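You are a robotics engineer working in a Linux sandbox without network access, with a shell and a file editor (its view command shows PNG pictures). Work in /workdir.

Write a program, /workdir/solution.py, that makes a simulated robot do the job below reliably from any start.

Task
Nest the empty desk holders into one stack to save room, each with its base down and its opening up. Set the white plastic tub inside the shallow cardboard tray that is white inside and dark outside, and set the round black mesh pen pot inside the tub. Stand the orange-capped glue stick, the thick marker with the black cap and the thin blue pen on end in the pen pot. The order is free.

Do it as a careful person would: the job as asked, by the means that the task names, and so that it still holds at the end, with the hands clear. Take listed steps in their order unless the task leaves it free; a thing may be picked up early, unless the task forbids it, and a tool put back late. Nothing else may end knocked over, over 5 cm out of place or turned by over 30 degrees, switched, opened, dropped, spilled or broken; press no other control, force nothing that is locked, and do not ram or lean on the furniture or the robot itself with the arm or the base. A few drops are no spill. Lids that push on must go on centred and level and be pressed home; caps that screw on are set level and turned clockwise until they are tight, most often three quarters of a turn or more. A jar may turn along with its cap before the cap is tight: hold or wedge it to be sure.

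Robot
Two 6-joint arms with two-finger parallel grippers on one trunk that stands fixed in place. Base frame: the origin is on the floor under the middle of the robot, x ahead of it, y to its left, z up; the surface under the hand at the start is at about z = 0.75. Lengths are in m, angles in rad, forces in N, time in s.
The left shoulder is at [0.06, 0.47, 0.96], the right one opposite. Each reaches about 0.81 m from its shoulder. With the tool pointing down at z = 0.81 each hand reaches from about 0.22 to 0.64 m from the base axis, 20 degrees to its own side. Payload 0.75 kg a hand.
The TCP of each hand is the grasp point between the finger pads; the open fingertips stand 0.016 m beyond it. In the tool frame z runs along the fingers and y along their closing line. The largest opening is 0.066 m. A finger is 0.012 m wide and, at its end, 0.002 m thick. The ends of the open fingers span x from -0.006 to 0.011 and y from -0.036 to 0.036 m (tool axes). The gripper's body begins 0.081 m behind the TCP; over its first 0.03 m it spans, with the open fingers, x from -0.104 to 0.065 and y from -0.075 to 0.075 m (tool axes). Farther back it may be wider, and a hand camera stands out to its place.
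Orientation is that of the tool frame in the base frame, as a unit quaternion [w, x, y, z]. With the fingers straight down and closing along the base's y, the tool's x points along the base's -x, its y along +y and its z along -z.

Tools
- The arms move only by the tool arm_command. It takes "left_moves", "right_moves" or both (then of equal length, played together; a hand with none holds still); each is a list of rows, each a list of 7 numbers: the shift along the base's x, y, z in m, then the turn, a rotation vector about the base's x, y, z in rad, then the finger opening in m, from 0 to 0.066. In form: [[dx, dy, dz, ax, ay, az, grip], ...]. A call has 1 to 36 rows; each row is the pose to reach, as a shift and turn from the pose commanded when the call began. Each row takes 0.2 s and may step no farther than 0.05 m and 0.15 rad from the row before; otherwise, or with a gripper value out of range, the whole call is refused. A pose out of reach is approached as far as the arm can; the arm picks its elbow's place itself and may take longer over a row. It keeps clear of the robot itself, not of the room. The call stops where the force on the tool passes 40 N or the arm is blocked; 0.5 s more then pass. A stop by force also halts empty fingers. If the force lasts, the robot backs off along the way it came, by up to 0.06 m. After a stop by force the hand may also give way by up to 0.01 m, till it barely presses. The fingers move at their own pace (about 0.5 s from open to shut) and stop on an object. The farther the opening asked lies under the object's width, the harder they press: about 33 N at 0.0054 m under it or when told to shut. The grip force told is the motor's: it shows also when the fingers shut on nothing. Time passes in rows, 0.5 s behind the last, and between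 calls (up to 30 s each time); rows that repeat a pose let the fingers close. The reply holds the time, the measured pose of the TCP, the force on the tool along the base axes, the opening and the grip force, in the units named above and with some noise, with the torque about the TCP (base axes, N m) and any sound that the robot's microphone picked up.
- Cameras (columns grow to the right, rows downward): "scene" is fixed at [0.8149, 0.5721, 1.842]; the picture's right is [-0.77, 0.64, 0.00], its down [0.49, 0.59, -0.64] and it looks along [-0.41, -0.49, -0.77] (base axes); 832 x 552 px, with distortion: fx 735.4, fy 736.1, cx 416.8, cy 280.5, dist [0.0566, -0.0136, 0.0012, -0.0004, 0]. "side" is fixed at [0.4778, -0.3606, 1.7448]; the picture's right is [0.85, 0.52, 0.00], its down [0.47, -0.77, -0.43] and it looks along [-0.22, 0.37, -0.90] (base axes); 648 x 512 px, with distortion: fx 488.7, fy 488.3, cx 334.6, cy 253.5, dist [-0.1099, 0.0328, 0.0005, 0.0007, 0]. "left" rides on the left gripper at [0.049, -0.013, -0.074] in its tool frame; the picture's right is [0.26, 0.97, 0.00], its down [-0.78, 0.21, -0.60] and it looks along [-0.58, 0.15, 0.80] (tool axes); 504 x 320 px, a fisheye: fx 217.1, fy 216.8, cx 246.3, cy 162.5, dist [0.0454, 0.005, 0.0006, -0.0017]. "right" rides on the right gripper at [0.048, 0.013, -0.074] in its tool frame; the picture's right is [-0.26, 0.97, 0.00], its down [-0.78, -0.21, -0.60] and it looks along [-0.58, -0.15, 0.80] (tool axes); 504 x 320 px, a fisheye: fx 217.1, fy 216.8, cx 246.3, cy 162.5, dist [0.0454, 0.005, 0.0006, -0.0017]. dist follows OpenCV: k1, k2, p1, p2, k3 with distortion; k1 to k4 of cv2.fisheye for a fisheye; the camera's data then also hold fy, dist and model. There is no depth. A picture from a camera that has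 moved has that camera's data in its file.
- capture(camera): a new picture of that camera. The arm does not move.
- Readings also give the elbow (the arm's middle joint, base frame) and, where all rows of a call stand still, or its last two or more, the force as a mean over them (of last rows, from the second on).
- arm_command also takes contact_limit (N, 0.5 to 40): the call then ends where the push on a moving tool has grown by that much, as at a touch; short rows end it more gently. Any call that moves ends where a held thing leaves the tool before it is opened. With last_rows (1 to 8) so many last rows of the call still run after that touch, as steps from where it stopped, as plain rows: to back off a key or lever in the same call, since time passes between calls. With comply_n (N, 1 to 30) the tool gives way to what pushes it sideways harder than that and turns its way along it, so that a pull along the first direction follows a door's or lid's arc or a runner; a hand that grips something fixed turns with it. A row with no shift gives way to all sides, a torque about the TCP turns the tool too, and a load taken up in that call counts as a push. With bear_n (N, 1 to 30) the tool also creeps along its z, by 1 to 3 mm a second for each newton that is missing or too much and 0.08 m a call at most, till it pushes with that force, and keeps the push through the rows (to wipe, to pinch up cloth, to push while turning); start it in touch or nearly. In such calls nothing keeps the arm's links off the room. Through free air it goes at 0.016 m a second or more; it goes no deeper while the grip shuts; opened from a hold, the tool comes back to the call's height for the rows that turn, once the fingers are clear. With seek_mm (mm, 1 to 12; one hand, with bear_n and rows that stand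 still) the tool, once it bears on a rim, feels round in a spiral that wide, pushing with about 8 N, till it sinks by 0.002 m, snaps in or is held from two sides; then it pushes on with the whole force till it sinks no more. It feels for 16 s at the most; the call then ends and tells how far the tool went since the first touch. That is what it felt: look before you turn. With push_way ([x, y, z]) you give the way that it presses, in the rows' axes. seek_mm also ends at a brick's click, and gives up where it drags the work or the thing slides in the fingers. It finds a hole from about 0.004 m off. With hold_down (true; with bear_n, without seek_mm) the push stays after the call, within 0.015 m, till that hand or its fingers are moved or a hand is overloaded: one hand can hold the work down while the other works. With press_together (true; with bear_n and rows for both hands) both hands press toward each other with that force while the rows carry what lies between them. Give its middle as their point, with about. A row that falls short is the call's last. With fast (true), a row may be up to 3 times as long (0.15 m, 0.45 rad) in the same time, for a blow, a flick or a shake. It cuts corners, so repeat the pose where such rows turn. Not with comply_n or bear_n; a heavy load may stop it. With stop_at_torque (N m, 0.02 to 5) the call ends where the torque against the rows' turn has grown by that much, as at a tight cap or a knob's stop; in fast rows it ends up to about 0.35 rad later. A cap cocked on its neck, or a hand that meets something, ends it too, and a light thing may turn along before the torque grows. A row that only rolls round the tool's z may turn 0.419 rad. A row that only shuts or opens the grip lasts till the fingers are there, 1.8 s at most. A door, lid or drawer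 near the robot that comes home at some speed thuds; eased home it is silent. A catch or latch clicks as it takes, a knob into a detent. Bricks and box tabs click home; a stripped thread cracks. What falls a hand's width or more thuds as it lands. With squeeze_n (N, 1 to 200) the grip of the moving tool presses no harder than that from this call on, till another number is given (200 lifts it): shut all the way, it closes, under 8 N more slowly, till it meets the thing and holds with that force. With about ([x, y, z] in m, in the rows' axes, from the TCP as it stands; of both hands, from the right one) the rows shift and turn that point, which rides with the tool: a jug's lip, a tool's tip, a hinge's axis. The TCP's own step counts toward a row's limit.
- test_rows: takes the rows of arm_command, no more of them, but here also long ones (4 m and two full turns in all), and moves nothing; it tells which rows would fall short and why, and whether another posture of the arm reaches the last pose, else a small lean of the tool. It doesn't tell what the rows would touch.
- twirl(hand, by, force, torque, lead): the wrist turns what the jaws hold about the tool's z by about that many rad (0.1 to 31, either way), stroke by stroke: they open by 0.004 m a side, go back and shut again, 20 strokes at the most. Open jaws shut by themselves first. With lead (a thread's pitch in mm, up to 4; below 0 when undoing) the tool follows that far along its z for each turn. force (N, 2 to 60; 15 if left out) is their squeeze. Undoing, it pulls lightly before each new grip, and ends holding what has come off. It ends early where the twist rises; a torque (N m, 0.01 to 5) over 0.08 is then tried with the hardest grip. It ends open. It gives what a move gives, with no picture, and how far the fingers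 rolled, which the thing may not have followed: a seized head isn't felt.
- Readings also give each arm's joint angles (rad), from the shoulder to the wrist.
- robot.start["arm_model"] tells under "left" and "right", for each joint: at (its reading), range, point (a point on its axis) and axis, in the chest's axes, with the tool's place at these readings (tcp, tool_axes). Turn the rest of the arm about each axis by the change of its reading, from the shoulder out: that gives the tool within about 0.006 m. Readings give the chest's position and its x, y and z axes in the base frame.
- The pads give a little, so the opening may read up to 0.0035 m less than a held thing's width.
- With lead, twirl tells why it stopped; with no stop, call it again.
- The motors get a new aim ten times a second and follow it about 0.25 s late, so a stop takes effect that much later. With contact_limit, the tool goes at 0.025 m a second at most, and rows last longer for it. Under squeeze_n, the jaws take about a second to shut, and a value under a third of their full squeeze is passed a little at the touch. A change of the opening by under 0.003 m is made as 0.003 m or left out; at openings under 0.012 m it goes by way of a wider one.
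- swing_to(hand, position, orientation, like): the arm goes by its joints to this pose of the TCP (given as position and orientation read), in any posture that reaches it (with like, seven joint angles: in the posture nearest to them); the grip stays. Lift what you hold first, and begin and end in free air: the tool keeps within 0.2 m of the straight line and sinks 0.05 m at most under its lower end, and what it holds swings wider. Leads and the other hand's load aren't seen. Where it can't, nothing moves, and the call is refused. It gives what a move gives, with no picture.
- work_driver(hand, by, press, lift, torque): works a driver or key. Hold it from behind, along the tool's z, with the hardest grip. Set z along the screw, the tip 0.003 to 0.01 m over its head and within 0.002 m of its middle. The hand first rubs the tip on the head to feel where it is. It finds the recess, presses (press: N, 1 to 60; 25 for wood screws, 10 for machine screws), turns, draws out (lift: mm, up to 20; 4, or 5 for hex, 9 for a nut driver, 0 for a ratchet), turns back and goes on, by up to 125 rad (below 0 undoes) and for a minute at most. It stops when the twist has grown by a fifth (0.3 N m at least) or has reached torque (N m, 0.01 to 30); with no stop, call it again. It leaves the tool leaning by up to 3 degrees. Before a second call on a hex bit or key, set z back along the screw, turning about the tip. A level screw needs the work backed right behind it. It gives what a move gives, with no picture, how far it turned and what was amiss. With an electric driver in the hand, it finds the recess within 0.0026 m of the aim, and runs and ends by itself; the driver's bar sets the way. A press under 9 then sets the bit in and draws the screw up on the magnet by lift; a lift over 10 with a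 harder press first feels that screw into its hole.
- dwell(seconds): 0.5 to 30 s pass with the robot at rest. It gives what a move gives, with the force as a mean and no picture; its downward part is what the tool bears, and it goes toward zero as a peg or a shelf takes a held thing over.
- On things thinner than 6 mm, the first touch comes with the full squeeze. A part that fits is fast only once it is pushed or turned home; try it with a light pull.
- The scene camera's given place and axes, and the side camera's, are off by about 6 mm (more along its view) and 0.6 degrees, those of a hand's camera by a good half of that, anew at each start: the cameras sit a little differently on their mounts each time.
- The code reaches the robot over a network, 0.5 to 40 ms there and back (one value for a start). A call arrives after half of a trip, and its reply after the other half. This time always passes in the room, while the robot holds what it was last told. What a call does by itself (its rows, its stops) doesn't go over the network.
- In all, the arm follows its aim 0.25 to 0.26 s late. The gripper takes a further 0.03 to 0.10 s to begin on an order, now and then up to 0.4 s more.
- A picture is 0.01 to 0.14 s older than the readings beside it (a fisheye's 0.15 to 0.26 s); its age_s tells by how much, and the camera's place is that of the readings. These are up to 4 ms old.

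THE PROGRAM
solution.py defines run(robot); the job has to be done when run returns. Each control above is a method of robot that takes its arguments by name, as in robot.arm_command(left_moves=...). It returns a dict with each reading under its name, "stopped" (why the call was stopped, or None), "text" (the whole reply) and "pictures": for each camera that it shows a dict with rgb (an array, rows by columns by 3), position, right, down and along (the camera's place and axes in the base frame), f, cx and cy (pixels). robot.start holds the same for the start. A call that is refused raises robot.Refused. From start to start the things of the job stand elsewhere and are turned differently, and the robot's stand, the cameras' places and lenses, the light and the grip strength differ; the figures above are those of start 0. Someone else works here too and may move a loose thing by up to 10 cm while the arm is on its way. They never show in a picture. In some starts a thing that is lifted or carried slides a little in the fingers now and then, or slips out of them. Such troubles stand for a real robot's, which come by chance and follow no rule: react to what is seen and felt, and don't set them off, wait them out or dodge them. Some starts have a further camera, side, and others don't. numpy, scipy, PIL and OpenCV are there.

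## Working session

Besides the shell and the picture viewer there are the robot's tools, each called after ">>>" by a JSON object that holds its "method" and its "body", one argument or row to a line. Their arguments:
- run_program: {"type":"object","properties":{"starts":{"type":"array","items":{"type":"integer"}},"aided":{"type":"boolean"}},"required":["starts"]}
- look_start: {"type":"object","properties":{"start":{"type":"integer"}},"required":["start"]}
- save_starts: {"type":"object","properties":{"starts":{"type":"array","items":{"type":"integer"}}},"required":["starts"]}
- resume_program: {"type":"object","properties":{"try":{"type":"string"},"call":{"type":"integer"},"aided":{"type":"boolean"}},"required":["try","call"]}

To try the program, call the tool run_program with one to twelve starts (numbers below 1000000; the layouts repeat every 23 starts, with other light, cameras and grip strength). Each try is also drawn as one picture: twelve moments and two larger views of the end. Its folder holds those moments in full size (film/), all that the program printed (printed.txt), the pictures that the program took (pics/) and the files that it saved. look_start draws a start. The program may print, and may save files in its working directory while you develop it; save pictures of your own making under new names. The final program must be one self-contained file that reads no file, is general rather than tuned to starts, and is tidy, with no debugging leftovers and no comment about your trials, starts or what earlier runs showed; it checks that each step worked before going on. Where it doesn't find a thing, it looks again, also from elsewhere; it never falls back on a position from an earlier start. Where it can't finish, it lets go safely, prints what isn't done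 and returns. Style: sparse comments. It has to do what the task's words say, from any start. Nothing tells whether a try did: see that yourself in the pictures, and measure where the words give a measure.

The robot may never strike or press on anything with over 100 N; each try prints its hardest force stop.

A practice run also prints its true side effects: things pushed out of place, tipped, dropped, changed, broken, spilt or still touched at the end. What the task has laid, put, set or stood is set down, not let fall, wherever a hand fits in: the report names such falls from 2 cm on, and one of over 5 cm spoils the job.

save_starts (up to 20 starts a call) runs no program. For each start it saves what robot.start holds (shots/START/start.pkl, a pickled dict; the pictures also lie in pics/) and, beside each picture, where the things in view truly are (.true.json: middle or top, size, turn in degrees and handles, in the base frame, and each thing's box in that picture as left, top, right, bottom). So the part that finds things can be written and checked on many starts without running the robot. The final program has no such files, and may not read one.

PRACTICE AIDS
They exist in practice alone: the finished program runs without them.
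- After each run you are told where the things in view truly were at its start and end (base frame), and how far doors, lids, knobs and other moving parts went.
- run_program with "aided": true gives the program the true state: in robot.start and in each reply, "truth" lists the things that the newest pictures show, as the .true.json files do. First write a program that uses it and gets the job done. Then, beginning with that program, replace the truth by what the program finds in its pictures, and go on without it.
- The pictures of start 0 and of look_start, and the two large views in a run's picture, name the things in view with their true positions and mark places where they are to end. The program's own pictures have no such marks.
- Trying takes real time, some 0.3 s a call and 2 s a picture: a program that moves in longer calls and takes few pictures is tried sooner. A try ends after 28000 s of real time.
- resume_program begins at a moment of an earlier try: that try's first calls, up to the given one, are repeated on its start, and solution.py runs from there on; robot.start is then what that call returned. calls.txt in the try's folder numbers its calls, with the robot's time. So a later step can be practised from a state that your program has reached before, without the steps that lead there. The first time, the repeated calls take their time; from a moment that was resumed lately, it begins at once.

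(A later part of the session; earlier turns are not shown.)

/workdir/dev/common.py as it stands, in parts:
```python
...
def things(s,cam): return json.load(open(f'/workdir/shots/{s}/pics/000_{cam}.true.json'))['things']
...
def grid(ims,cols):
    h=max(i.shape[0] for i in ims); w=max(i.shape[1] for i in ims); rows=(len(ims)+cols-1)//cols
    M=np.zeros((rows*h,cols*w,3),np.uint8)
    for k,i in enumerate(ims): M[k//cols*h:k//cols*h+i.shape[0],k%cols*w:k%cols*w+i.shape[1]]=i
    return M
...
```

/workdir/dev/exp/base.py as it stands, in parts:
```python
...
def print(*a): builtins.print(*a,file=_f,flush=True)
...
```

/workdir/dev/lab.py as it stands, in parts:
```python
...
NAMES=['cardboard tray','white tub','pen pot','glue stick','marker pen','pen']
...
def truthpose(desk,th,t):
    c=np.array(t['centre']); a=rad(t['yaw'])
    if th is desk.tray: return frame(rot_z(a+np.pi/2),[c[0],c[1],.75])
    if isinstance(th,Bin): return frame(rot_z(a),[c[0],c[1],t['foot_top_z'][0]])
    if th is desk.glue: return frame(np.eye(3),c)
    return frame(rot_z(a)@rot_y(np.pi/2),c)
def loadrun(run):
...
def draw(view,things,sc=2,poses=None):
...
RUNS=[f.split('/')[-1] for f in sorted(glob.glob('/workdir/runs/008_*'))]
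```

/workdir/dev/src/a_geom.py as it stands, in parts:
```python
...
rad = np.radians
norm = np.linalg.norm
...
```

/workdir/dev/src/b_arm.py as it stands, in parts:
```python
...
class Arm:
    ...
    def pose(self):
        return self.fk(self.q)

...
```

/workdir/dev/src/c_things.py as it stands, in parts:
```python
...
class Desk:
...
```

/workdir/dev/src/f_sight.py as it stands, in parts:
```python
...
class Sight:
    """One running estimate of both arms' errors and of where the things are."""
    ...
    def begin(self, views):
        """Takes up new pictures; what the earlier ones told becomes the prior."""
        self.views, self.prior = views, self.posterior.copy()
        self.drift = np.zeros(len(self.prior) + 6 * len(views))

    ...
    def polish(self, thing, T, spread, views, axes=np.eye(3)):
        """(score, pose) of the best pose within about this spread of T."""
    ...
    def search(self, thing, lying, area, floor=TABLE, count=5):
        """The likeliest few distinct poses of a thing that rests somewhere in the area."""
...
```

```bash
cd /workdir; cat dev/src/e_view.py dev/src/f_sight.py
```

```text
def soft(x):
    return x / np.sqrt(1 + x * x)


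def nudged(T, change):
    return frame(rot_vec(change[:3]) @ T[:3, :3], T[:3, 3] + change[3:])


def twists(R, p):
    """Twists about the base's origin for turns about, then shifts along, the axes R at p."""
    return np.block([[R, np.zeros((3, 3))], [np.cross(p, R.T).T, R]])


class View:
    """A picture from a hand camera; its pose follows the arm's calibration."""

    def __init__(self, picture, arm, other):
        self.arm, self.read = arm, arm.read.copy()
        self.focal = np.float32([picture["f"], picture["fy"]])
        self.centre = np.float32([picture["cx"], picture["cy"]])
        self.bend = [float(k) for k in picture["dist"][:4]]
        u, _, v = np.linalg.svd(np.array([picture["right"], picture["down"], picture["along"]]).T)
        self.in_tool = inv(arm.fk(self.read)) @ frame(u @ v, picture["position"])
        self.slack = np.eye(4)
        self.place()
        rgb = cv2.GaussianBlur(np.float32(picture["rgb"]), (0, 0), 0.7)
        self.image = np.dstack([rgb, self.clear(rgb.shape[:2], other)])

    def place(self):
        self.pose = self.arm.fk(self.read + self.arm.offset) @ self.in_tool @ self.arm.mount @ self.slack

    def pixel(self, local):
        off_axis = np.hypot(local[..., 0], local[..., 1]) + 1e-9
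        t = np.minimum(np.arctan2(off_axis, local[..., 2]), 1.6)
        k, s = self.bend, t * t
        scale = t * (1 + s * (k[0] + s * (k[1] + s * (k[2] + s * k[3])))) / off_axis
        return local[..., :2] * scale[..., None] * self.focal + self.centre

    def project(self, points):
        return self.pixel(apply(inv(self.pose), points))

    def sample(self, uv):
        uv = np.float32(uv)
        count = uv.size // 2
        padded = np.resize(uv, (count // 1024 + 1, 1024, 2))
        return cv2.remap(self.image, padded, None, cv2.INTER_LINEAR).reshape(-1, 4)[:count].reshape(*uv.shape[:-1], 4)

    def clear(self, shape, other):
        """1 where the picture shows the room, 0 on the fingers, the other arm and the lens's rim."""
        hidden = np.zeros(shape, np.uint8)
        for side in (1, -1):
            rings = []
            for depth in np.linspace(0.002, 0.086, 13):
                half, thick = 0.007 + 0.29 * depth, min(0.002 + 0.32 * depth, 0.026)
                ring = lattice(0.002 + np.linspace(-half, half, 9),
                               side * (self.arm.width / 2 + np.linspace(0, thick, 4)), [0.016 - depth])
                rings.append(self.pixel(apply(inv(self.in_tool), ring)))
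            for pair in zip(rings, rings[1:]):
                cv2.fillConvexPoly(hidden, cv2.convexHull(np.int32(np.vstack(pair))), 1)
        for *centre, radius in other.balls():
            sight = centre - self.pose[:3, 3]
            across = unit(np.cross(sight, self.pose[:3, 0]))
            loop = rounded_loop(radius, radius, radius, 0, 0.02)[0][:, :2] @ [across, unit(np.cross(sight, across))]
            if sight @ self.pose[:3, 2] > 0:
                cv2.fillConvexPoly(hidden, cv2.convexHull(np.int32(self.project(centre + loop))), 1)
        hidden = cv2.dilate(hidden, cv2.getStructuringElement(cv2.MORPH_ELLIPSE, (11, 11)))
        rows, columns = np.indices(shape)
        return np.float32((hidden == 0) & (np.hypot(columns - self.centre[0], rows - self.centre[1]) < 244))

    def probe(self, pieces, R, p):
        """For poses R, p: the pieces' places and cross directions in the camera's frame and the picture."""
        R = np.float32(self.pose[:3, :3].T @ R).transpose(0, 2, 1)
        points = pieces["point"] @ R + np.float32((p - self.pose[:3, 3]) @ self.pose[:3, :3])[:, None]
        axes, distance = pieces["axis"] @ R, norm(points, axis=-1, keepdims=True)
        rays = points / distance
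        cosine = (axes * rays).sum(-1, keepdims=True)
        normals = unit(np.where(pieces["bulge"][:, None] > 0, axes - cosine * rays, np.cross(axes, rays)))
        points = points + normals * cosine * pieces["bulge"][:, None]
        size = distance / self.focal[0]
        uv = self.pixel(points)
        return points, normals, size, uv, self.pixel(points + normals * size) - uv

    def contrast(self, pieces, uv, step, size, blur, level=None):
        """How well each piece shows at uv, from -1 to 1, and whether it lies in the clear."""
        radius, span = pieces["radius"][:, None] / size, np.maximum(blur / size, 1.3)
        strip = pieces["radius"] > 0
        inner, outer = np.where(strip[:, None], np.maximum(radius - span, 0), -span), radius + span
        colours = self.sample(np.stack([uv + step * at for at in (-inner, -outer, inner, outer)]))
        clear = colours[..., 3].min(0) > 0.99
        colours = colours[..., :3]
        level = colours.mean(0) + 12 if level is None else level
        a, b = (colours[0] - colours[1]) / level, (colours[2] - colours[3]) / level
        one, two = (soft(np.einsum("...c,...c", d, pieces["tint"])) for d in (a, b))
        both = (one + two) / 4 + np.minimum(one, two) / 2
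        any_colour = soft(np.sqrt(np.maximum(np.einsum("...c,...c", a, b), 0) / 3) * pieces["loose"])
        return np.where(strip, np.maximum(both, any_colour), one), clear

    def score(self, pieces, R, p, blur):
        """Evidence for each pose: near 1 for a plain full view, 0 for no view, below 0 for a miss."""
        scores, chunk = np.zeros(len(p)), 60000 // len(pieces)
        for k in range(0, len(p), chunk):
            _, _, size, uv, step = self.probe(pieces, R[k:k + chunk], p[k:k + chunk])
            shown, clear = self.contrast(pieces, uv, step, size, blur)
            scores[k:k + chunk] = ((shown - 0.25) * clear) @ pieces["weight"]
        return scores / pieces["weight"].sum() / 0.7

    def match(self, thing, T, reach, bins):
        """Looks for each piece within reach of where pose T puts it.

        Gives points on the thing, the normals of the planes through the lens in which they were seen,
        their weights, and the share of the outline that is in view.
        """
        pieces = thing.edges
        points, normals, size, uv, step = (part[0] for part in self.probe(pieces, T[None, :3, :3], T[None, :3, 3]))
        shares = np.linspace(-1, 1, 25)[:, None, None]
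        shifts = shares * (reach / size + 1.5)
        level = self.sample(uv + step * shifts[::3] * 1.5)[..., :3].mean(0) + 12
        shown, clear = self.contrast(pieces, uv + step * shifts, step, size, 0, level)
        shown *= clear
        best = (shown * (1 - 0.25 * shares[..., 0] ** 2)).argmax(0)
        k, each = best.clip(1, 23), np.arange(len(pieces))
        before, peak, after = shown[k - 1, each], shown[k, each], shown[k + 1, each]
        fine = np.clip((before - after) / np.minimum(before - 2 * peak + after, -1e-6) / 2, -1, 1)
        seen = points + normals * ((k + fine - 12)[:, None] / 12 * (reach + 1.5 * size))
        world = apply(self.pose, points)
        visible = clear[10:15].all(0)
        for other in bins:
            if other is not thing:
                visible &= ~other.hides(world, self.pose[:3, 3])
        planes = unit(normals - unit(seen) * (normals * unit(seen)).sum(1, keepdims=True))
        weights = np.clip(2 * peak - 0.4, 0, 1) * visible * (best == k) * pieces["weight"] / pieces["weight"].sum()
        return apply(inv(T), world), planes, weights, visible @ pieces["weight"] / pieces["weight"].sum()


RESTING = np.r_[rad([0.7, 0.7, 30]), 0.05, 0.05, 0.001]
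ARM_DOUBT = np.r_[rad([1, 1.2, 1, 2, 2, 2, 0.35, 0.35, 0.35]), [0.003] * 3]
VIEW_DOUBT = np.r_[rad([0.25] * 3), [0.0012] * 3]


class Sight:
    """One running estimate of both arms' errors and of where the things are."""

    def __init__(self, desk, arms):
        self.desk, self.arms = desk, arms
        self.slots = {arm: slice(12 * k, 12 * k + 12) for k, arm in enumerate(arms)}
        self.slots.update({thing: slice(24 + 6 * k, 30 + 6 * k) for k, thing in enumerate(desk.things)})
        self.prior = np.diag(np.r_[ARM_DOUBT, ARM_DOUBT, np.tile(RESTING, 6)] ** 2)
        self.posterior = self.prior.copy()
        self.random = np.random.default_rng(0)
        self.begin([])

    def begin(self, views):
        """Takes up new pictures; what the earlier ones told becomes the prior."""
        self.views, self.prior = views, self.posterior.copy()
        self.drift = np.zeros(len(self.prior) + 6 * len(views))

    def doubt(self, thing, spread=RESTING, axes=np.eye(3)):
        """Forgets what was known of a thing's pose, beyond this spread along these axes."""
        slot, axes = self.slots[thing], np.kron(np.eye(2), axes)
        for cov in (self.prior, self.posterior):
            cov[slot, :] = cov[:, slot] = 0
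            cov[slot, slot] = axes * spread ** 2 @ axes.T
        self.drift[slot] = 0

    def polish(self, thing, T, spread, views, axes=np.eye(3)):
        """(score, pose) of the best pose within about this spread of T."""
        best, total = None, np.zeros(6)
        for scale in (1, 0.6, 0.35, 0.2, 0.1):
            changes = total + self.random.normal(size=(160, 6)) * spread * scale
            changes[0] = total
            R = Rotation.from_rotvec(changes[:, :3] @ axes.T).as_matrix() @ T[:3, :3]
            p = T[:3, 3] + changes[:, 3:] @ axes.T
            blur = 0.5 * scale * spread[3:].max()
            scores = sum(np.maximum(view.score(thing.edges, R, p, blur), 0) for view in views)
            k = (scores - 0.004 * ((changes / (spread + 1e-9)) ** 2).sum(1)).argmax()
            best, total = (scores[k], frame(R[k], p[k])), changes[k]
        return best

    def candidates(self, thing, lying, area, floor):
        """Poses that cover an area of the floor, with their spacing."""
        (x0, x1), (y0, y1) = area
        if lying:
            along, across, turns = 0.014, 0.8 * thing.radius, np.arange(0, 360, 1300 * thing.radius)
        elif isinstance(thing, Rod) or thing.round:
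            along, across, turns = *[0.006 if isinstance(thing, Rod) else 0.003] * 2, [0]
        else:
            along, across, turns = 0.02, 0.02, np.arange(0, 180, 9)
        height = thing.radius if lying else thing.length / 2 if isinstance(thing, Rod) else 0
        size = np.hypot(x1 - x0, y1 - y0) / 2
        grid = lattice(np.arange(-size, size, along), np.arange(-size, size, across), [0])
        R, p = [], []
        for turn in rad(turns):
            points = grid @ rot_z(turn).T + ((x0 + x1) / 2, (y0 + y1) / 2, floor + height)
            p.append(points[(points[:, 0] > x0) & (points[:, 0] < x1) & (points[:, 1] > y0) & (points[:, 1] < y1)])
            R.append(np.broadcast_to(rot_z(turn) @ rot_y(lying * np.pi / 2), (len(p[-1]), 3, 3)))
        return np.concatenate(R), np.concatenate(p), across

    def search(self, thing, lying, area, floor=TABLE, count=5):
        """The likeliest few distinct poses of a thing that rests somewhere in the area."""
        R, p, spacing = self.candidates(thing, lying, area, floor)
        for pieces, keep in ((thing.edges[1::4], 3000), (thing.edges, 300)):
            scores = np.zeros(len(p))
            for view in self.views:
                near = np.flatnonzero(view.sample(view.project(p))[:, 3] > (0.5 if isinstance(thing, Rod) else -1))
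                scores[near] += np.maximum(view.score(pieces, R[near], p[near], 0.8 * spacing), 0) ** 2
            order = np.argsort(-scores)[:keep]
            R, p = R[order], p[order]
        found = []
        for T in map(frame, R, p):
            if len(found) < count and all(norm(T[:3, 3] - F[:3, 3]) > 0.03 or abs(T - F).max() > 0.5 for F in found):
                found.append(T)
        return found

    def fit(self, things, reaches=(0.004, 0.002, 0.001), hints=None):
        """Adjusts arms and things to the outlines in the pictures; hints say where a view shows a thing."""
        bins = [thing for thing in self.desk.things if isinstance(thing, Bin) and thing.pose is not None]
        size, count = len(self.drift), len(self.prior)
        prior = np.diag(np.r_[np.zeros(count), np.tile(VIEW_DOUBT, len(self.views)) ** -2.0])
        prior[:count, :count] = inv(self.prior)
        for reach in reaches:
            pairs = hints or {(view, thing): thing.pose for view in self.views for thing in things}
            matches = [(view, thing, *view.match(thing, T, reach, bins)[:3]) for (view, thing), T in pairs.items()]
            for _ in range(3):
                H, b = prior.copy(), -prior @ self.drift
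                for view, thing, points, planes, weights in matches:
                    if weights.sum() < 0.12:
                        continue
                    points, planes = apply(thing.pose, points), planes @ view.pose[:3, :3].T
                    rays = points - view.pose[:3, 3]
                    pull = planes * view.focal[0] / norm(rays, axis=1, keepdims=True)
                    errors, A = (pull * rays).sum(1), np.c_[np.cross(points, pull), pull]
                    tolerance = (8 if hints else 0.8) + 0.3 * reach * norm(pull, axis=1)
                    weights = weights * (4 if thing is self.desk.tray else 12) / (1 + (errors / tolerance) ** 2)
                    B, own = np.zeros((6, size)), count + 6 * self.views.index(view)
                    B[:, self.slots[thing]] = twists(np.eye(3), thing.pose[:3, 3])
                    B[:, own:own + 6] = -twists(view.pose[:3, :3], view.pose[:3, 3])
                    B[:, self.slots[view.arm]] = np.c_[-view.arm.hinges(view.read + view.arm.offset), B[:, own:own + 6]]
                    H += B.T @ (A.T * weights @ A) @ B
                    b -= B.T @ (A.T @ (weights * errors))
                self.shift(np.linalg.solve(H, b))
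            hints = None
        self.posterior = inv(H)[:count, :count]

    def shift(self, step):
        self.drift += step
        for arm in self.arms:
            change = step[self.slots[arm]]
            arm.offset = arm.offset + change[:6]
            arm.mount = arm.mount @ nudged(np.eye(4), change[6:])
        for thing in self.desk.things:
            if thing.pose is not None:
                thing.pose = nudged(thing.pose, step[self.slots[thing]])
        for view, change in zip(self.views, step[len(self.prior):].reshape(-1, 6)):
            view.slack = view.slack @ nudged(np.eye(4), change)
            view.place()

    def support(self, thing, T=None):
        """Per view: the share of the outline that is found where it should be, and the share in view."""
        bins = [other for other in self.desk.things if isinstance(other, Bin) and other.pose is not None]
        matches = [view.match(thing, thing.pose if T is None else T, 0.001, bins) for view in self.views]
        return np.array([(match[2].sum(), match[3]) for match in matches]).T
```

```bash
cd /workdir; cat dev/lab.py dev/p1.py dev/exp/dbg_head.py dev/exp/e4.py dev/exp/e5.py
```

```text
import sys,time,pickle,glob
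MODS=('a_geom','b_arm','c_things','d_plan','e_view','f_sight')
for f in MODS: exec(compile(open(f'/workdir/dev/src/{f}.py').read(),f,'exec'))
np.set_printoptions(precision=2,suppress=True,linewidth=200)
from common import grid
NAMES=['cardboard tray','white tub','pen pot','glue stick','marker pen','pen']
class Rb: pass
def truthpose(desk,th,t):
    c=np.array(t['centre']); a=rad(t['yaw'])
    if th is desk.tray: return frame(rot_z(a+np.pi/2),[c[0],c[1],.75])
    if isinstance(th,Bin): return frame(rot_z(a),[c[0],c[1],t['foot_top_z'][0]])
    if th is desk.glue: return frame(np.eye(3),c)
    return frame(rot_z(a)@rot_y(np.pi/2),c)
def loadrun(run):
    L=pickle.load(open(f'/workdir/runs/{run}/log.pkl','rb')); r=Rb(); r.start=L[0][2]
    arms=[Arm(r,n) for n in('left','right')]; views=[]; T={}
    for k,(n,kw,rep) in enumerate(L):
        for t in rep.get('truth') or []:
            if 'top' not in t: T.setdefault(t['name'],t)
        if k==0: continue
        for a in arms: a.note(rep)
        for c,p in (rep.get('pictures') or {}).items():
            if c in('left','right'): views.append(View(p,*(arms if c=='left' else arms[::-1]))); views[-1].k=k
    return arms,views,T
def draw(view,things,sc=2,poses=None):
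    im=(255*(view.image[:,:,2::-1].clip(0,255)/255)**.75*(.55+.45*view.image[:,:,3:])).astype(np.uint8); im=cv2.resize(im,None,fx=sc,fy=sc,interpolation=cv2.INTER_CUBIC)
    for i,th in enumerate(things):
        T=th.pose if poses is None else poses[i]
        if T is None: continue
        P,n,size,uv,step=(a[0] for a in view.probe(th.edges,T[None,:3,:3],T[None,:3,3])); r=th.edges['radius'][:,None]/size*(th.edges['radius'][:,None]>.003)
        for u,v in (np.vstack([uv-step*r,uv+step*r])+.5)*sc-.5:
            if abs(u)<5000 and abs(v)<5000: cv2.circle(im,(int(round(u)),int(round(v))),1,(0,0,255),-1)
    return im
RUNS=[f.split('/')[-1] for f in sorted(glob.glob('/workdir/runs/008_*'))]
from lab import *
for run in (sys.argv[1:] or RUNS):
    arms,views,T=loadrun(run); desk=Desk(); S=Sight(desk,arms); S.begin(views); out=[]
    TP={th:truthpose(desk,th,T[k]) for th,k in zip(desk.things,NAMES) if k in T}
    hints={}
    def err(th,P): return ((P-TP[th])[:3,3]*1e3).round(0) if th in TP else None
    for th,lying,area in [(desk.tray,0,((.25,.7),(-.4,.4))),(desk.tub,0,((.2,.7),(-.6,.4))),(desk.glue,0,((.18,.7),(-.1,.55))),(desk.marker,1,((.18,.72),(-.1,.55))),(desk.pen,1,((.18,.72),(-.1,.55))),(desk.pot,0,((.18,.7),(-.1,.55)))]:
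        t0=time.time(); C=S.search(th,lying,area); t1=time.time()
        if th in(desk.tray,desk.tub):
            res=[[S.polish(th,c,np.r_[rad([1.5,1.5,3]),.015,.015,.006],[v]) for v in views] for c in C[:3]]
            sc=[sum(s**2 for s,_ in r) for r in res]; k=np.argmax(sc); th.pose=C[k]
            hints.update({(v,th):P for v,(s,P) in zip(views,res[k]) if s>.25})
            if th is desk.tub: S.fit(desk.things[:2],(.004,.008,.004,.002),hints)
        else:
            res=[S.polish(th,c,np.r_[rad([0,0,4*lying]),.005,.005,0],views) for c in C]; sc=[s for s,_ in res]; k=np.argmax(sc); th.pose=res[k][1]
            S.fit([t for t in desk.things if t.pose is not None],(.006,.003,.001))
        print(run,f'{th.name:14s}',np.array(sc),'k',k,'err',err(th,th.pose),f't {t1-t0:.1f} {time.time()-t1:.1f}')
    for th in desk.things: f,v=S.support(th); print('     ',f'{th.name:14s}',err(th,th.pose),f'sup {f.sum():.1f}/{v.sum():.1f}')
    print('     ',*[f'{np.degrees(a.offset)} {a.mount[:3,3]*1e3}' for a in arms])
    cv2.imwrite('../view/a.png',grid([cv2.resize(draw(v,desk.things),None,fx=.62,fy=.62,interpolation=cv2.INTER_AREA) for v in views[:2]+views[3:]],3))
import pickle, builtins
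_f=open('dbg.txt','w')
def dbg(*a): builtins.print(*a,file=_f,flush=True)
np.set_printoptions(precision=3,suppress=True,linewidth=200)
class Rec:
    def __init__(s,robot): s.r=robot; s.start=robot.start; s.Refused=robot.Refused; s.all=[('start',{},robot.start)]; s.last=dict(robot.start); s.truth={}; s.upd(robot.start)
    def upd(s,r):
        for t in r.get('truth',[]) or []: s.truth[t['name']+('_top' if 'top' in t else '')]=t
    def __getattr__(s,name):
        def call(**kw):
            r=getattr(s.r,name)(**kw); s.last.update(r); s.all.append((name,kw,dict(s.last,pictures=r.get('pictures',{}),truth=r.get('truth')))); s.upd(r)
            if r.get('stopped'): dbg('   STOP',len(s.all)-1,r['stopped'][:150])
            return r
        return call
    def save(s): pickle.dump(s.all,open('log.pkl','wb'))
OFF={(0.46,0.06):([1.2,-1.9,1.1,-.8,-2.7,-2.2],[-.2,-1,.2,-.4,-1.1,-1.1]),(0.41,0.04):([.2,1.4,-.7,-2.1,1.7,-4.5],[1.2,2.7,-2.3,-.6,3.1,.6]),(0.49,-0.01):([.8,.3,-.2,-2.4,-.4,1.5],[.3,.3,-.1,-.6,0,1.2]),(0.41,-0.12):([-.3,-.5,-.3,.5,.9,-.4],[-.4,-1.2,.9,-.3,-2.1,1.3]),(0.45,0.0):([-1.9,.4,-.3,3.5,1.9,-.8],[.2,1.1,-1.4,.6,1.9,.4]),(0.43,0.0):([-.5,1,-.2,.2,1.2,-.7],[-.8,.3,-.6,2.3,.1,.8]),(0.42,-0.03):([.1,1.1,-.3,-1.2,1.3,-1.3],[-1.5,-.8,.5,2.8,-2.2,-.1])}
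NAMES=['cardboard tray','white tub','pen pot','glue stick','marker pen','pen']
def set_truth(desk,T,only=None):
    for th,k in zip(desk.things,NAMES):
        if only and th not in only: continue
        t=T[k]; c=np.array(t['centre']); a=rad(t['yaw'])
        if th is desk.tray: th.pose=frame(rot_z(a+np.pi/2),[c[0],c[1],.75])
        elif isinstance(th,Bin): th.pose=frame(rot_z(a),[c[0],c[1],t['foot_top_z'][0]])
        elif th is desk.glue: th.pose=frame(np.eye(3),c)
        else: th.pose=frame(rot_z(a)@rot_y(np.pi/2),c)
    desk.clutter=np.array([[*T['rubber stamp']['centre'][:2],.828]])
def desc(T): return f"h{np.degrees(bearing(T[:3,2])):5.0f} t{np.degrees(np.arccos(-T[2,2])):3.0f} {'camlow' if T[2,0]<0 else 'camhi '}"
def run(robot):
    robot=Rec(robot)
    try: job(robot)
    finally: robot.save()
def job(robot):
    desk=Desk(); arms={n:Arm(robot,n) for n in('left','right')}; P=Planner(desk,arms); L,R=arms['left'],arms['right']
    set_truth(desk,robot.truth); c=desk.tray.pose[:2,3]; k=min(OFF,key=lambda k:norm(c-k)); R.offset,L.offset=rad(OFF[k])
    def rep(arm,what,T): dbg(f'  {len(robot.all)-1:3d} {what:8s} err',((arm.pose-T)[:3,3]*1e3).round(1),np.degrees(turn_between(T,arm.pose)).round(1),'F',robot.last[arm.name+'_ft_force'],'w',arm.width,robot.last[arm.name+'_gripper_force'])
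    def go(arm,T,what,th=None,hold=None):
        p=P.route(arm,T,th,hold)
        if p is None: raise Trouble('no route')
        arm.follow(p,.02 if th else .026); rep(arm,what,T)
    def lin(arm,T,what,step=.015,**kw):
        arm.follow(arm.line(arm.pose,T),step,**kw); rep(arm,what,T)
    def see(k,*cams):
        for c in cams: robot.capture(camera=c)
        t=robot.truth[k]; dbg('      truth',{a:b for a,b in t.items() if a not in('name','box')})
    for th,k in list(zip(desk.things,NAMES))[1:]:
        arm=R if th is desk.tub else L
        if th is desk.tub: go(L,frame(tool(0),[.33,.35,1.0]),'park')
        g=P.best_grasp(arm,th); dbg(th.name,g[0],desc(g[1])); _,T,op=g
        arm.opening=op; go(arm,backed(T,.06),'hover'); see(k,arm.name)
        set_truth(desk,robot.truth,[th]); _,T2,op=P.best_grasp(arm,th)
        if norm(T2-T)>.01: T=T2; dbg('moved'); go(arm,backed(T,.06),'hover')
        lin(arm,backed(T,.012),'near')
        if isinstance(th,Rod) and not th.standing: lin(arm,backed(T,-.012),'touch',.002,contact_limit=5)
        else: lin(arm,T,'at',.006)
        arm.grip(0); rep(arm,'shut',T); hold=inv(arm.pose)@th.pose
        lin(arm,shifted(T,.04*UP),'lift'); see(k,arm.name,'side')
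        c,S=P.best_seat(arm,th,hold,arm.q); dbg('  seat',c,desc(S),(S@hold)[:3,3])
        go(arm,shifted(S,P.rise(th)*UP),'above',th,hold); see(k,'left','right','side'); dbg('      expect',(arm.pose@hold)[:3,3])
        lin(arm,shifted(S,.012*UP),'low',.012); lin(arm,shifted(S,-.012*UP),'touch',.002,contact_limit=5); see(k,arm.name)
        th.pose=arm.pose@hold; dbg('      expect',th.pose[:3,3])
        arm.grip(P.release(th)); lin(arm,backed(S,.07),'up'); see(k,'left','right','side','scene')
        if th is desk.tub:
            c=th.pose[:3,3]; go(R,frame(tool(rad(70),rad(5)),[c[0]-.05,c[1]-.22,1.0]),'park')
        if isinstance(th,Bin): set_truth(desk,robot.truth,[th])
    go(L,frame(tool(0),[.33,.3,1.05]),'park'); see('pen','right','scene')
def eye_pose(arm,target,heading,slant,distance,spin):
    R=tool(heading,slant,spin); sight=R[:,2]; R=R@rot_y(rad(10))
    return frame(R,np.array(target)-distance*sight-R@[.049,-.013*arm.side,-.074])
SURVEY={'right':[(.32,-.25,0,0,.42,0),(.52,-.22,0,22,.44,0),(.42,-.28,0,5,.42,80),(.43,-.05,80,25,.44,0),(.45,-.15,40,30,.42,-80)],
 'left':[(.3,.22,0,0,.38,0),(.5,.22,0,22,.38,0),(.42,.32,0,8,.36,80),(.42,.14,-40,15,.36,-50),(.42,-.08,-80,35,.46,0),(.42,.28,90,22,.34,0),(.3,.24,180,22,.32,180),(.52,.14,-30,30,.38,150)]}
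def run(robot):
    robot=Rec(robot)
    try:
        arms={n:Arm(robot,n) for n in('left','right')}
        def park(a): a.follow(a.sweep(a.q,a.ik(frame(tool(0),[.3,.52*a.side,1.08]))),.03)
        park(arms['left'])
        for n in('right','left'):
            a=arms[n]
            for x,y,h,s,d,sp in SURVEY[n]:
                T=eye_pose(a,(x,y,TABLE),rad(h),rad(s),d,rad(sp)); a.follow(a.sweep(a.q,a.ik(T)),.03); robot.capture(camera=n)
            if n=='right': park(a)
    finally: robot.save()
```

```bash
cd /workdir/dev; time python3 p1.py 2>&1 | cut -c1-170
```

```text
008_start46 cardboard tray [2.0464 1.9485 1.5465] k 0 err [ 6. -4.  0.] t 2.3 0.7
008_start46 white tub      [1.7819 1.5764 0.4125] k 0 err [9. 7. 0.] t 3.3 0.8
008_start46 glue stick     [3.7556 1.0486 0.1557 0.617  1.0394] k 0 err [2. 4. 0.] t 0.2 0.4
008_start46 marker         [5.3441 4.814  2.3341 1.3988 1.0279] k 0 err [ 3. 10.  0.] t 1.4 0.5
008_start46 blue pen       [3.5815 2.8818 2.3454 1.1778 0.4019] k 0 err [ 4.  5. -0.] t 3.7 0.5
008_start46 pen pot        [0.9924 0.1856 0.1483 0.0943 0.0973] k 0 err [1. 4. 0.] t 1.9 0.9
      cardboard tray [7. 5. 0.] sup 5.5/5.8
      white tub      [10.  6.  0.] sup 3.3/3.3
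      pen pot        [1. 4. 0.] sup 3.8/5.5
      glue stick     [3. 5. 0.] sup 5.1/7.7
      marker         [ 4. 10.  0.] sup 6.5/7.0
      blue pen       [ 5.  5. -1.] sup 5.4/5.9
      [ 1.1245  0.0376 -0.1329 -0.7241  0.8709  0.8919] [ 1.1131 -1.0669  3.536 ] [-0.7155 -0.3771 -0.2199  4.1248 -2.5209  1.0066] [-1.7978  1.1079 -0.5533]
008_start47 cardboard tray [2.4658 2.3263 2.212 ] k 0 err [ 7. 11.  0.] t 1.8 0.5
008_start47 white tub      [1.6305 0.2249 0.6604] k 0 err [ 3.  0. -0.] t 2.7 0.8
008_start47 glue stick     [4.6704 0.4416 0.2546 0.3799 0.2107] k 0 err [ 4. -6.  1.] t 0.1 0.4
008_start47 marker         [5.3536 4.761  2.0638 1.0909 1.0207] k 0 err [ 4. -5.  0.] t 1.1 0.4
008_start47 blue pen       [5.8281 5.2504 2.8256 4.9827 1.8945] k 0 err [ 6. -4. -0.] t 3.0 0.5
008_start47 pen pot        [0.5997 0.3233 0.1592 0.1428 0.1217] k 0 err [ 6. -1. -1.] t 2.2 0.9
      cardboard tray [ 1. -3. -0.] sup 5.7/5.9
      white tub      [-1. -1. -0.] sup 3.1/3.1
      pen pot        [ 6. -1. -1.] sup 3.4/5.2
      glue stick     [ 5. -3.  1.] sup 5.7/7.1
      marker         [ 3. -3.  0.] sup 6.7/7.2
      blue pen       [ 6. -3.  0.] sup 8.9/9.5
      [-0.5279 -0.6456  0.2571  0.1228 -1.902   1.6048] [ 3.796  -1.334  -5.5616] [-0.9519  0.4136 -0.3686  0.8272  0.6121 -0.3406] [-2.2141  2.852   1.0999]
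008_start51 cardboard tray [0.9379 0.5711 0.7452] k 0 err [ 6. 26.  0.] t 2.2 0.6
008_start51 white tub      [1.718  0.2877 1.7248] k 2 err [-0. -3. -0.] t 3.0 0.9
008_start51 glue stick     [2.1133 0.387  0.087  0.0622 0.1807] k 0 err [-1.  1.  1.] t 0.1 0.5
008_start51 marker         [5.0024 5.593  2.7866 3.7417 0.8897] k 1 err [ 2. -3.  0.] t 1.2 0.5
008_start51 blue pen       [3.2392 2.562  1.4516 0.9608 1.7419] k 0 err [-1.  0.  0.] t 3.7 0.5
008_start51 pen pot        [0.5799 0.0886 0.0626 0.0663 0.0702] k 0 err [-1.  2.  0.] t 2.3 1.0
      cardboard tray [-2. -1. -0.] sup 3.7/4.6
      white tub      [-1. -4. -1.] sup 5.3/5.8
      pen pot        [-1.  2.  0.] sup 2.2/3.8
      glue stick     [-1.  1.  0.] sup 3.3/4.6
      marker         [ 2. -2.  0.] sup 7.1/7.8
      blue pen       [-0. -0.  0.] sup 5.0/5.7
      [-1.6999 -0.1353 -0.0361  4.0532 -0.6113 -4.4973] [ 3.5007 -1.089  -4.5681] [ 0.4146  0.8211 -0.1398 -2.2821  0.1226  1.0671] [3.7031 2.2879 0.4878]
008_start52 cardboard tray [1.681  0.7698 0.9646] k 0 err [4. 6. 0.] t 2.2 0.6
008_start52 white tub      [2.3997 1.4677 0.3237] k 0 err [ 1.  2. -0.] t 3.3 0.9
008_start52 glue stick     [5.6778 3.6187 1.8267 0.5206 0.2612] k 0 err [1. 2. 1.] t 0.1 0.4
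008_start52 marker         [5.121  4.289  2.1    1.123  1.5696] k 0 err [ 1.  3. -0.] t 1.3 0.6
008_start52 blue pen       [3.9549 3.2124 1.9947 2.1289 1.1354] k 0 err [ 1.  5. -0.] t 3.6 0.5
008_start52 pen pot        [0.8844 0.0925 0.0629 0.0618 0.0562] k 0 err [ 1.  0. -0.] t 2.3 1.0
      cardboard tray [1. 1. 0.] sup 3.7/4.7
      white tub      [ 3. -0. -0.] sup 5.5/6.3
      pen pot        [ 1.  0. -0.] sup 3.4/5.1
      glue stick     [3. 2. 1.] sup 6.7/9.0
      marker         [ 2.  2. -0.] sup 6.9/8.0
      blue pen       [2. 5. 0.] sup 6.0/6.6
      [-0.0679  0.4069 -0.5864  0.408   0.1983 -0.0023] [0.8386 2.2075 1.2376] [ 0.5353  0.2781 -0.2789 -2.0657 -0.8375  2.4838] [ 0.8836 -0.0942 -2.1115]
008_start54 cardboard tray [1.2755 1.4165 1.0388] k 1 err [ -1. -10.   0.] t 2.0 0.6
008_start54 white tub      [0.5419 0.3844 0.3357] k 0 err [299. 561.  -0.] t 3.0 0.9
008_start54 glue stick     [4.4556 0.5739 3.6921 2.2087 0.2517] k 0 err [-7. -0.  1.] t 0.2 0.4
008_start54 marker         [3.8382 3.0803 1.1888 0.9959 0.5248] k 0 err [-6.  5. -0.] t 1.1 0.4
008_start54 blue pen       [4.2903 4.8955 2.5213 2.0535 2.2622] k 1 err [-6.  5. -1.] t 3.7 0.5
008_start54 pen pot        [1.1877 0.1322 0.1    0.1143 0.0719] k 0 err [-4.  4. -1.] t 2.4 1.0
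      cardboard tray [-4.  6. -0.] sup 4.4/5.4
      white tub      [281. 571.   0.] sup 3.2/5.0
      pen pot        [-4.  4. -1.] sup 3.8/5.6
      glue stick     [-6.  5.  1.] sup 8.3/9.2
      marker         [-7.  7.  0.] sup 5.7/6.5
      blue pen       [-7.  5. -0.] sup 7.2/8.6
      [ 0.2608  0.4711  0.1377  1.0604  1.2863 -0.2038] [5.0682 0.2796 1.3677] [-0.2525  0.1961 -0.0985  2.0592 -0.6711  1.244 ] [-1.5489  1.5711  0.7102]
008_start57 cardboard tray [2.4638 2.4078 1.591 ] k 0 err [34. 10.  0.] t 2.1 0.6
008_start57 white tub      [2.2583 0.7146 0.5274] k 0 err [-4.  1. -0.] t 2.9 0.9
008_start57 glue stick     [2.9464 0.5157 0.1027 0.8987 0.2718] k 0 err [-1. -3.  0.] t 0.2 0.4
008_start57 marker         [5.61   5.0121 0.6549 1.6143 2.0068] k 0 err [-1. -2.  0.] t 1.2 0.5
008_start57 blue pen       [3.5528 3.0027 1.1985 1.3651 0.9637] k 0 err [ 1. -0. -0.] t 3.4 0.4
008_start57 pen pot        [1.0245 0.2561 0.0727 0.0778 0.0656] k 0 err [ 0. -1.  0.] t 2.1 1.0
      cardboard tray [-3. -3.  0.] sup 5.8/6.0
      white tub      [-7. -1. -0.] sup 5.1/5.2
      pen pot        [ 0. -1.  0.] sup 2.9/4.3
      glue stick     [-1. -3.  1.] sup 4.0/5.0
      marker         [-2. -2.  1.] sup 7.0/7.6
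      blue pen       [ 1. -1. -0.] sup 5.7/6.4
      [ 0.009  -0.3315  0.1026 -1.9919 -1.1399  3.0028] [-1.2211  0.7176 -0.435 ] [-1.6134 -0.0192  0.3921  2.7462  2.3852  5.2403] [ 3.2428 -1.9903 -0.8263]
008_start59 cardboard tray [1.9133 0.8034 1.78  ] k 0 err [ 24. -23.   0.] t 2.1 0.6
008_start59 white tub      [3.1417 0.5361 2.0939] k 0 err [-8.  0. -0.] t 3.0 1.0
008_start59 glue stick     [2.1756 0.6262 0.6043 0.5231 0.431 ] k 0 err [-9.  0.  1.] t 0.2 0.4
008_start59 marker         [6.3924 4.9191 0.9082 0.394  1.0034] k 0 err [-9.  1. -0.] t 1.1 0.5
008_start59 blue pen       [5.6559 4.7356 2.6685 2.2468 3.6893] k 0 err [-9.  4. -0.] t 3.5 0.6
008_start59 pen pot        [0.8632 0.1633 0.1844 0.1262 0.0968] k 0 err [-14.   5.  -0.] t 2.4 1.0
      cardboard tray [-9.  1.  0.] sup 5.4/5.5
      white tub      [-8.  1. -0.] sup 5.7/5.7
      pen pot        [-14.   5.  -0.] sup 2.6/3.8
      glue stick     [-10.   3.   0.] sup 3.0/4.4
      marker         [-8.  1. -0.] sup 8.2/8.4
      blue pen       [-8.  3. -0.] sup 7.9/8.1
      [ 0.3148  0.1127 -0.0802 -0.0866  2.9333 -0.1812] [1.7722 1.039  2.6911] [ 1.0971  0.2676 -0.0288 -2.0086  1.5442 -3.5147] [-1.8185  1.4414 -0.3166]
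008_start62 cardboard tray [2.6966 2.4502 1.7333] k 0 err [11. -8.  0.] t 1.9 0.6
008_start62 white tub      [3.1105 0.5674 0.6081] k 0 err [ 4.  0. -0.] t 2.9 0.9
008_start62 glue stick     [3.968  2.7035 0.6173 0.1176 0.5122] k 0 err [-3.  0.  1.] t 0.1 0.4
008_start62 marker         [6.0054 7.3946 1.3439 0.685  0.6869] k 1 err [ 1.  0. -0.] t 1.1 0.5
008_start62 blue pen       [4.8072 4.6087 2.7774 2.1973 2.2376] k 0 err [-2.  3. -0.] t 3.6 0.5
008_start62 pen pot        [1.3179 0.1381 0.1188 0.1538 0.0838] k 0 err [-1.  0. -0.] t 2.3 1.0
      cardboard tray [1. 1. 0.] sup 5.7/5.9
      white tub      [ 4.  2. -0.] sup 5.8/5.8
      pen pot        [-1.  0. -0.] sup 4.5/7.2
      glue stick     [-2.  3.  0.] sup 5.7/7.6
      marker         [1. 2. 0.] sup 8.9/9.2
      blue pen       [-2.  3. -0.] sup 6.9/8.2
      [ 1.4062  0.1297 -0.5948 -2.8685  1.9661  0.2597] [ 4.1217 -0.9148 -0.965 ] [ 1.3412  0.2156 -0.0306 -2.6324 -2.1201 -2.3146] [-0.4295 -0.1269 -2.5397]
008_start64 cardboard tray [2.6659 2.4903 2.0497] k 0 err [10. 16.  0.] t 2.1 0.6
008_start64 white tub      [2.7639 2.5864 1.0192] k 0 err [-3.  1. -0.] t 3.0 0.9
008_start64 glue stick     [4.575  0.4728 0.2876 1.2329 0.188 ] k 0 err [ 3. -4.  1.] t 0.2 0.4
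008_start64 marker         [4.5919 4.1997 0.9945 2.0419 0.3893] k 0 err [ 1. -4.  0.] t 1.1 0.5
008_start64 blue pen       [5.1839 4.6206 2.7624 2.5922 3.8619] k 0 err [ 3. -1. -0.] t 3.7 0.5
008_start64 pen pot        [0.6682 0.0999 0.1114 0.0533 0.0781] k 0 err [ 1. -0. -0.] t 2.4 1.0
      cardboard tray [-1. -4. -0.] sup 6.0/6.5
      white tub      [-5. -2. -0.] sup 4.8/4.8
      pen pot        [ 1. -0. -0.] sup 2.7/4.2
      glue stick     [ 3. -3.  1.] sup 5.7/7.6
      marker         [-0. -4.  0.] sup 5.9/6.3
      blue pen       [ 3. -1.  0.] sup 7.9/9.2
      [-1.0903 -0.0593  0.097   1.3484 -1.6643 -1.038 ] [1.47   0.6106 0.9196] [-1.2465  0.3714 -0.5534  1.3971  2.6168  2.3678] [ 1.3973  1.1162 -4.6641]
008_start68 cardboard tray [1.3044 0.5849 0.7539] k 0 err [27. -7.  0.] t 2.1 0.6
008_start68 white tub      [1.6161 0.6342 0.627 ] k 0 err [-9. -2. -0.] t 2.9 0.8
008_start68 glue stick     [3.5099 0.2917 3.4233 0.076  0.2604] k 0 err [-10.  -1.   1.] t 0.1 0.4
008_start68 marker         [5.4329 4.4795 1.3212 1.0403 1.0962] k 0 err [-9. -2. -0.] t 1.0 0.4
008_start68 blue pen       [4.4124 3.5509 1.6542 1.7521 2.0707] k 0 err [-11.   1.  -0.] t 2.9 0.4
008_start68 pen pot        [0.9049 0.1227 0.1259 0.0548 0.0665] k 0 err [-12.   0.  -0.] t 2.1 1.1
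      cardboard tray [-14.   0.  -0.] sup 5.0/5.0
      white tub      [-15.   2.  -0.] sup 3.2/3.2
      pen pot        [-12.   0.  -0.] sup 3.2/5.0
      glue stick     [-9.  1.  1.] sup 8.0/8.4
      marker         [-10.  -1.  -0.] sup 6.6/6.7
      blue pen       [-10.   1.  -0.] sup 5.5/5.7
      [-1.3074  0.3795  0.1304  3.2849  2.0019  0.2569] [-1.0369  3.383   4.8357] [-0.8081  0.7097 -0.0591  2.1034  4.1871 -1.334 ] [-0.973   4.6838  2.385 ]
real	2m43.885s
user	3m1.291s
sys	0m5.300s
```

```bash
cd /workdir/dev; python3 p1.py 008_start54 >/dev/null; python3 - <<'E'
from lab import *
arms,views,T=loadrun('008_start54'); desk=Desk()
for th,k in zip(desk.things,NAMES): th.pose=truthpose(desk,th,T[k])
print(desk.tub.pose[:3,3],desk.tray.pose[:3,3])
cv2.imwrite('../view/b.png',grid([cv2.resize(draw(v,desk.things[:2]),None,fx=.62,fy=.62,interpolation=cv2.INTER_AREA) for v in views[:5]+views[9:10]],3))
E
```

```text
[ 0.388 -0.231  0.75 ] [ 0.417 -0.029  0.75 ]
```

View /workdir/view/b.png

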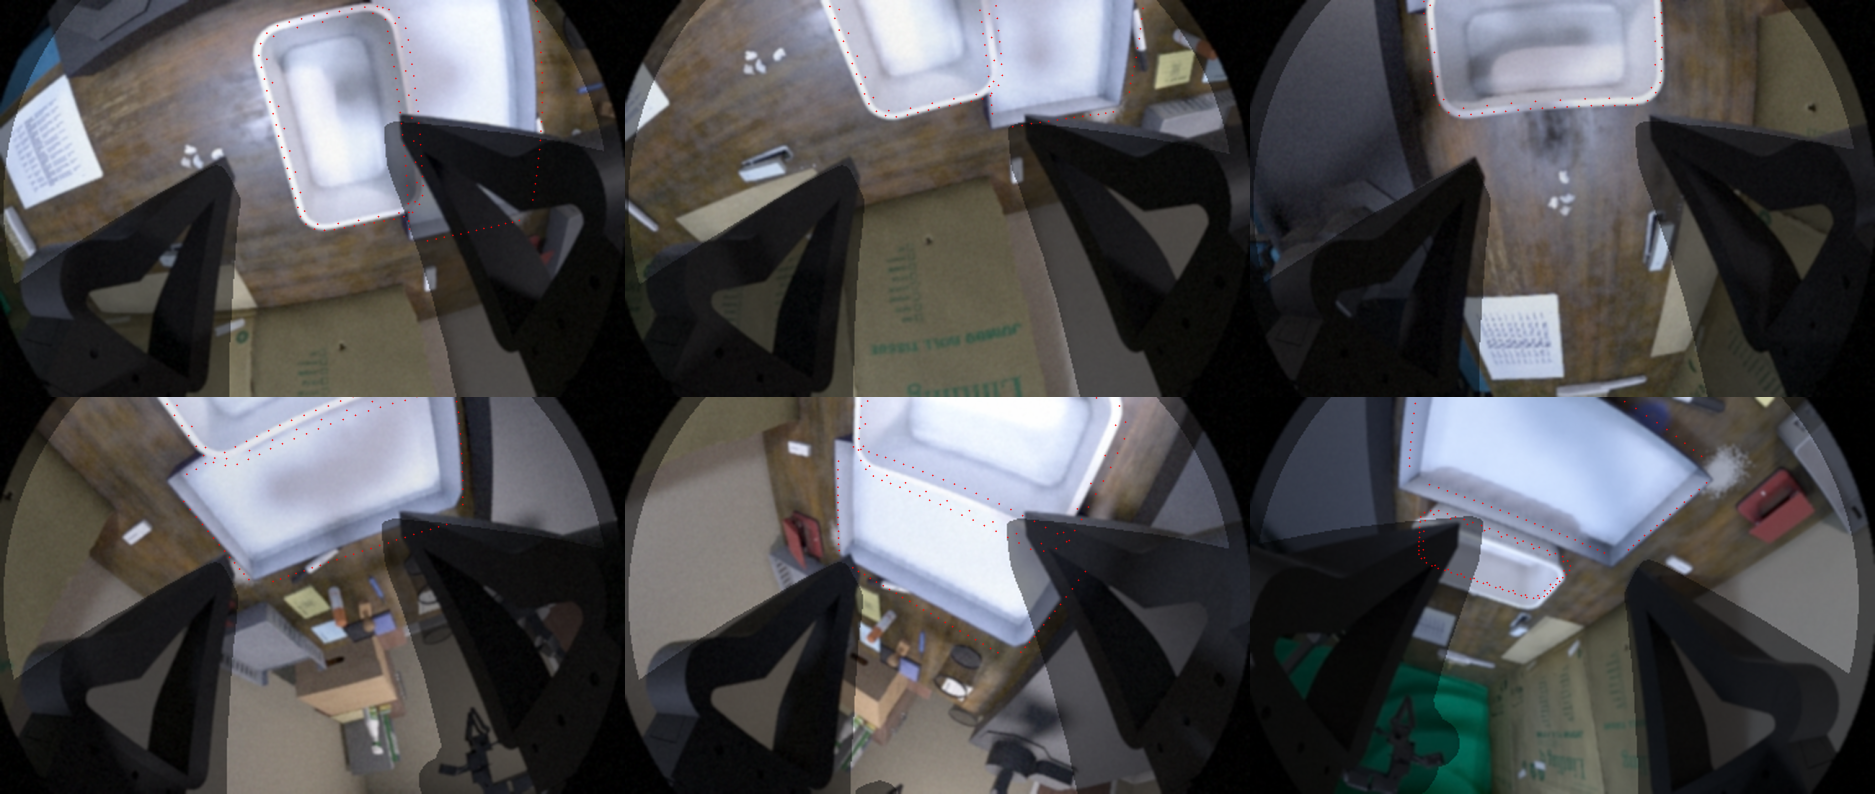

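```bash
cd /workdir/dev; cat > p2.py <<'E'
# bootstrap candidates for tray/tub: how does the true pose rank?
from lab import *
for run in (sys.argv[1:] or RUNS):
    arms,views,T=loadrun(run); desk=Desk(); S=Sight(desk,arms); S.begin(views)
    TP={th:truthpose(desk,th,T[k]) for th,k in zip(desk.things,NAMES) if k in T}
    for th,area in [(desk.tray,((.25,.7),(-.4,.4))),(desk.tub,((.2,.7),(-.6,.05)))]:
        C=S.search(th,0,area,count=6)
        res=[[S.polish(th,c,np.r_[rad([1.5,1.5,3]),.015,.015,.006],[v]) for v in views] for c in C+[TP[th]]]
        print(run[4:],th.name[:9],np.array([sum(s**2 for s,_ in r) for r in res]).round(1),[int(norm((c-TP[th])[:2,3])*1e3) for c in C],np.array([s for s,_ in res[-1]]).round(1))
E
time python3 p2.py
```

```text
start46 cardboard [2.  1.9 1.5 1.9 1.  0.6 2. ] [7, 10, 44, 46, 33, 143] [0.3 0.2 0.4 0.2 0.3 0.2 0.3 0.5 0.3 0.8 0.  0.1 0.7]
start46 white tub [1.7 0.6 0.3 0.5 1.3 0.6 1.6] [41, 365, 218, 372, 38, 370] [0.7 0.5 0.8 0.  0.1 0.  0.  0.2 0.  0.4 0.  0.  0.3]
start47 cardboard [2.5 2.3 2.2 2.  1.8 1.1 2.5] [12, 13, 37, 27, 46, 48] [0.4 0.4 0.4 0.4 0.6 0.2 0.3 0.5 0.4 0.8 0.  0.1 0.7]
start47 white tub [1.7 1.5 0.7 0.3 0.3 0.6 1.7] [11, 14, 373, 260, 255, 374] [0.8 0.5 0.8 0.  0.1 0.  0.  0.2 0.  0.3 0.  0.  0.3]
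start51 cardboard [0.9 0.6 0.7 0.6 0.3 1.2 1.6] [26, 333, 74, 318, 79, 35] [0.2 0.2 0.  0.3 0.4 0.1 0.3 0.5 0.4 0.6 0.  0.1 0.6]
start51 white tub [1.3 0.8 0.3 1.8 0.5 0.2 1.6] [38, 40, 166, 7, 244, 246] [0.6 0.5 0.5 0.4 0.4 0.  0.2 0.3 0.4 0.3 0.  0.  0.3]
start52 cardboard [1.7 0.8 1.  0.4 0.2 0.7 1.6] [7, 305, 56, 275, 291, 274] [0.1 0.2 0.  0.3 0.3 0.5 0.3 0.5 0.4 0.5 0.  0.1 0.6]
start52 white tub [2.5 2.  1.7 0.  0.2 0.2 2.6] [24, 16, 6, 8, 148, 389] [0.5 0.3 0.4 0.4 0.6 0.1 0.3 0.6 0.4 0.7 0.  0.  0.7]
start54 cardboard [1.3 1.4 1.  1.2 1.  0.3 1.4] [12, 9, 42, 28, 39, 113] [0.1 0.1 0.  0.4 0.2 0.2 0.3 0.5 0.3 0.6 0.  0.1 0.7]
start54 white tub [0.3 1.7 0.3 1.6 1.5 0.3 1.6] [246, 34, 257, 13, 23, 251] [0.7 0.4 0.6 0.2 0.3 0.  0.  0.3 0.1 0.5 0.  0.  0.4]
start57 cardboard [2.5 2.4 1.6 0.5 2.  1.3 2.5] [35, 25, 75, 296, 5, 45] [0.4 0.3 0.4 0.3 0.7 0.2 0.3 0.5 0.3 0.7 0.  0.1 0.7]
start57 white tub [2.2 0.5 0.8 0.3 0.2 0.1 1.9] [24, 344, 343, 219, 234, 330] [0.8 0.3 0.8 0.  0.3 0.  0.  0.  0.2 0.5 0.  0.  0.4]
start59 cardboard [1.9 0.8 1.8 1.1 1.2 0.3 2.4] [33, 37, 27, 57, 64, 46] [0.2 0.3 0.  0.7 0.4 0.4 0.3 0.6 0.4 0.5 0.1 0.1 0.8]
start59 white tub [2.7 0.5 0.4 0.4 1.7 0.5 3.4] [3, 225, 237, 223, 34, 61] [0.7 0.6 0.6 0.6 0.6 0.1 0.2 0.6 0.3 0.7 0.  0.  0.7]
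start62 cardboard [2.7 2.5 1.7 1.6 2.2 1.3 2.3] [13, 15, 49, 50, 51, 89] [0.3 0.3 0.  0.5 0.6 0.3 0.3 0.6 0.5 0.6 0.  0.2 0.5]
start62 white tub [3.2 0.4 0.5 1.1 0.3 2.2 3.2] [10, 299, 19, 50, 216, 32] [0.9 0.7 0.6 0.4 0.4 0.1 0.1 0.4 0.4 0.7 0.  0.  0.6]
start64 cardboard [2.7 2.5 2.  2.5 1.1 1.9 2.8] [18, 33, 52, 3, 91, 42] [0.4 0.4 0.3 0.5 0.8 0.3 0.3 0.7 0.3 0.7 0.  0.1 0.6]
start64 white tub [2.8 2.6 2.  0.2 1.1 0.3 2.8] [8, 15, 52, 257, 59, 222] [0.9 0.7 0.8 0.2 0.4 0.  0.  0.3 0.1 0.5 0.  0.  0.4]
start68 cardboard [1.3 0.6 0.8 1.1 0.2 0.9 1.2] [27, 54, 42, 68, 147, 23] [0.3 0.3 0.1 0.6 0.3 0.2 0.2 0.3 0.2 0.3 0.  0.1 0.4]
start68 white tub [1.4 1.5 0.6 0.6 0.5 0.3 1.6] [19, 27, 351, 366, 295, 351] [0.7 0.4 0.9 0.  0.4 0.  0.  0.1 0.  0.  0.  0.  0. ]
real	1m14.170s
user	1m13.014s
sys	0m2.386s
```

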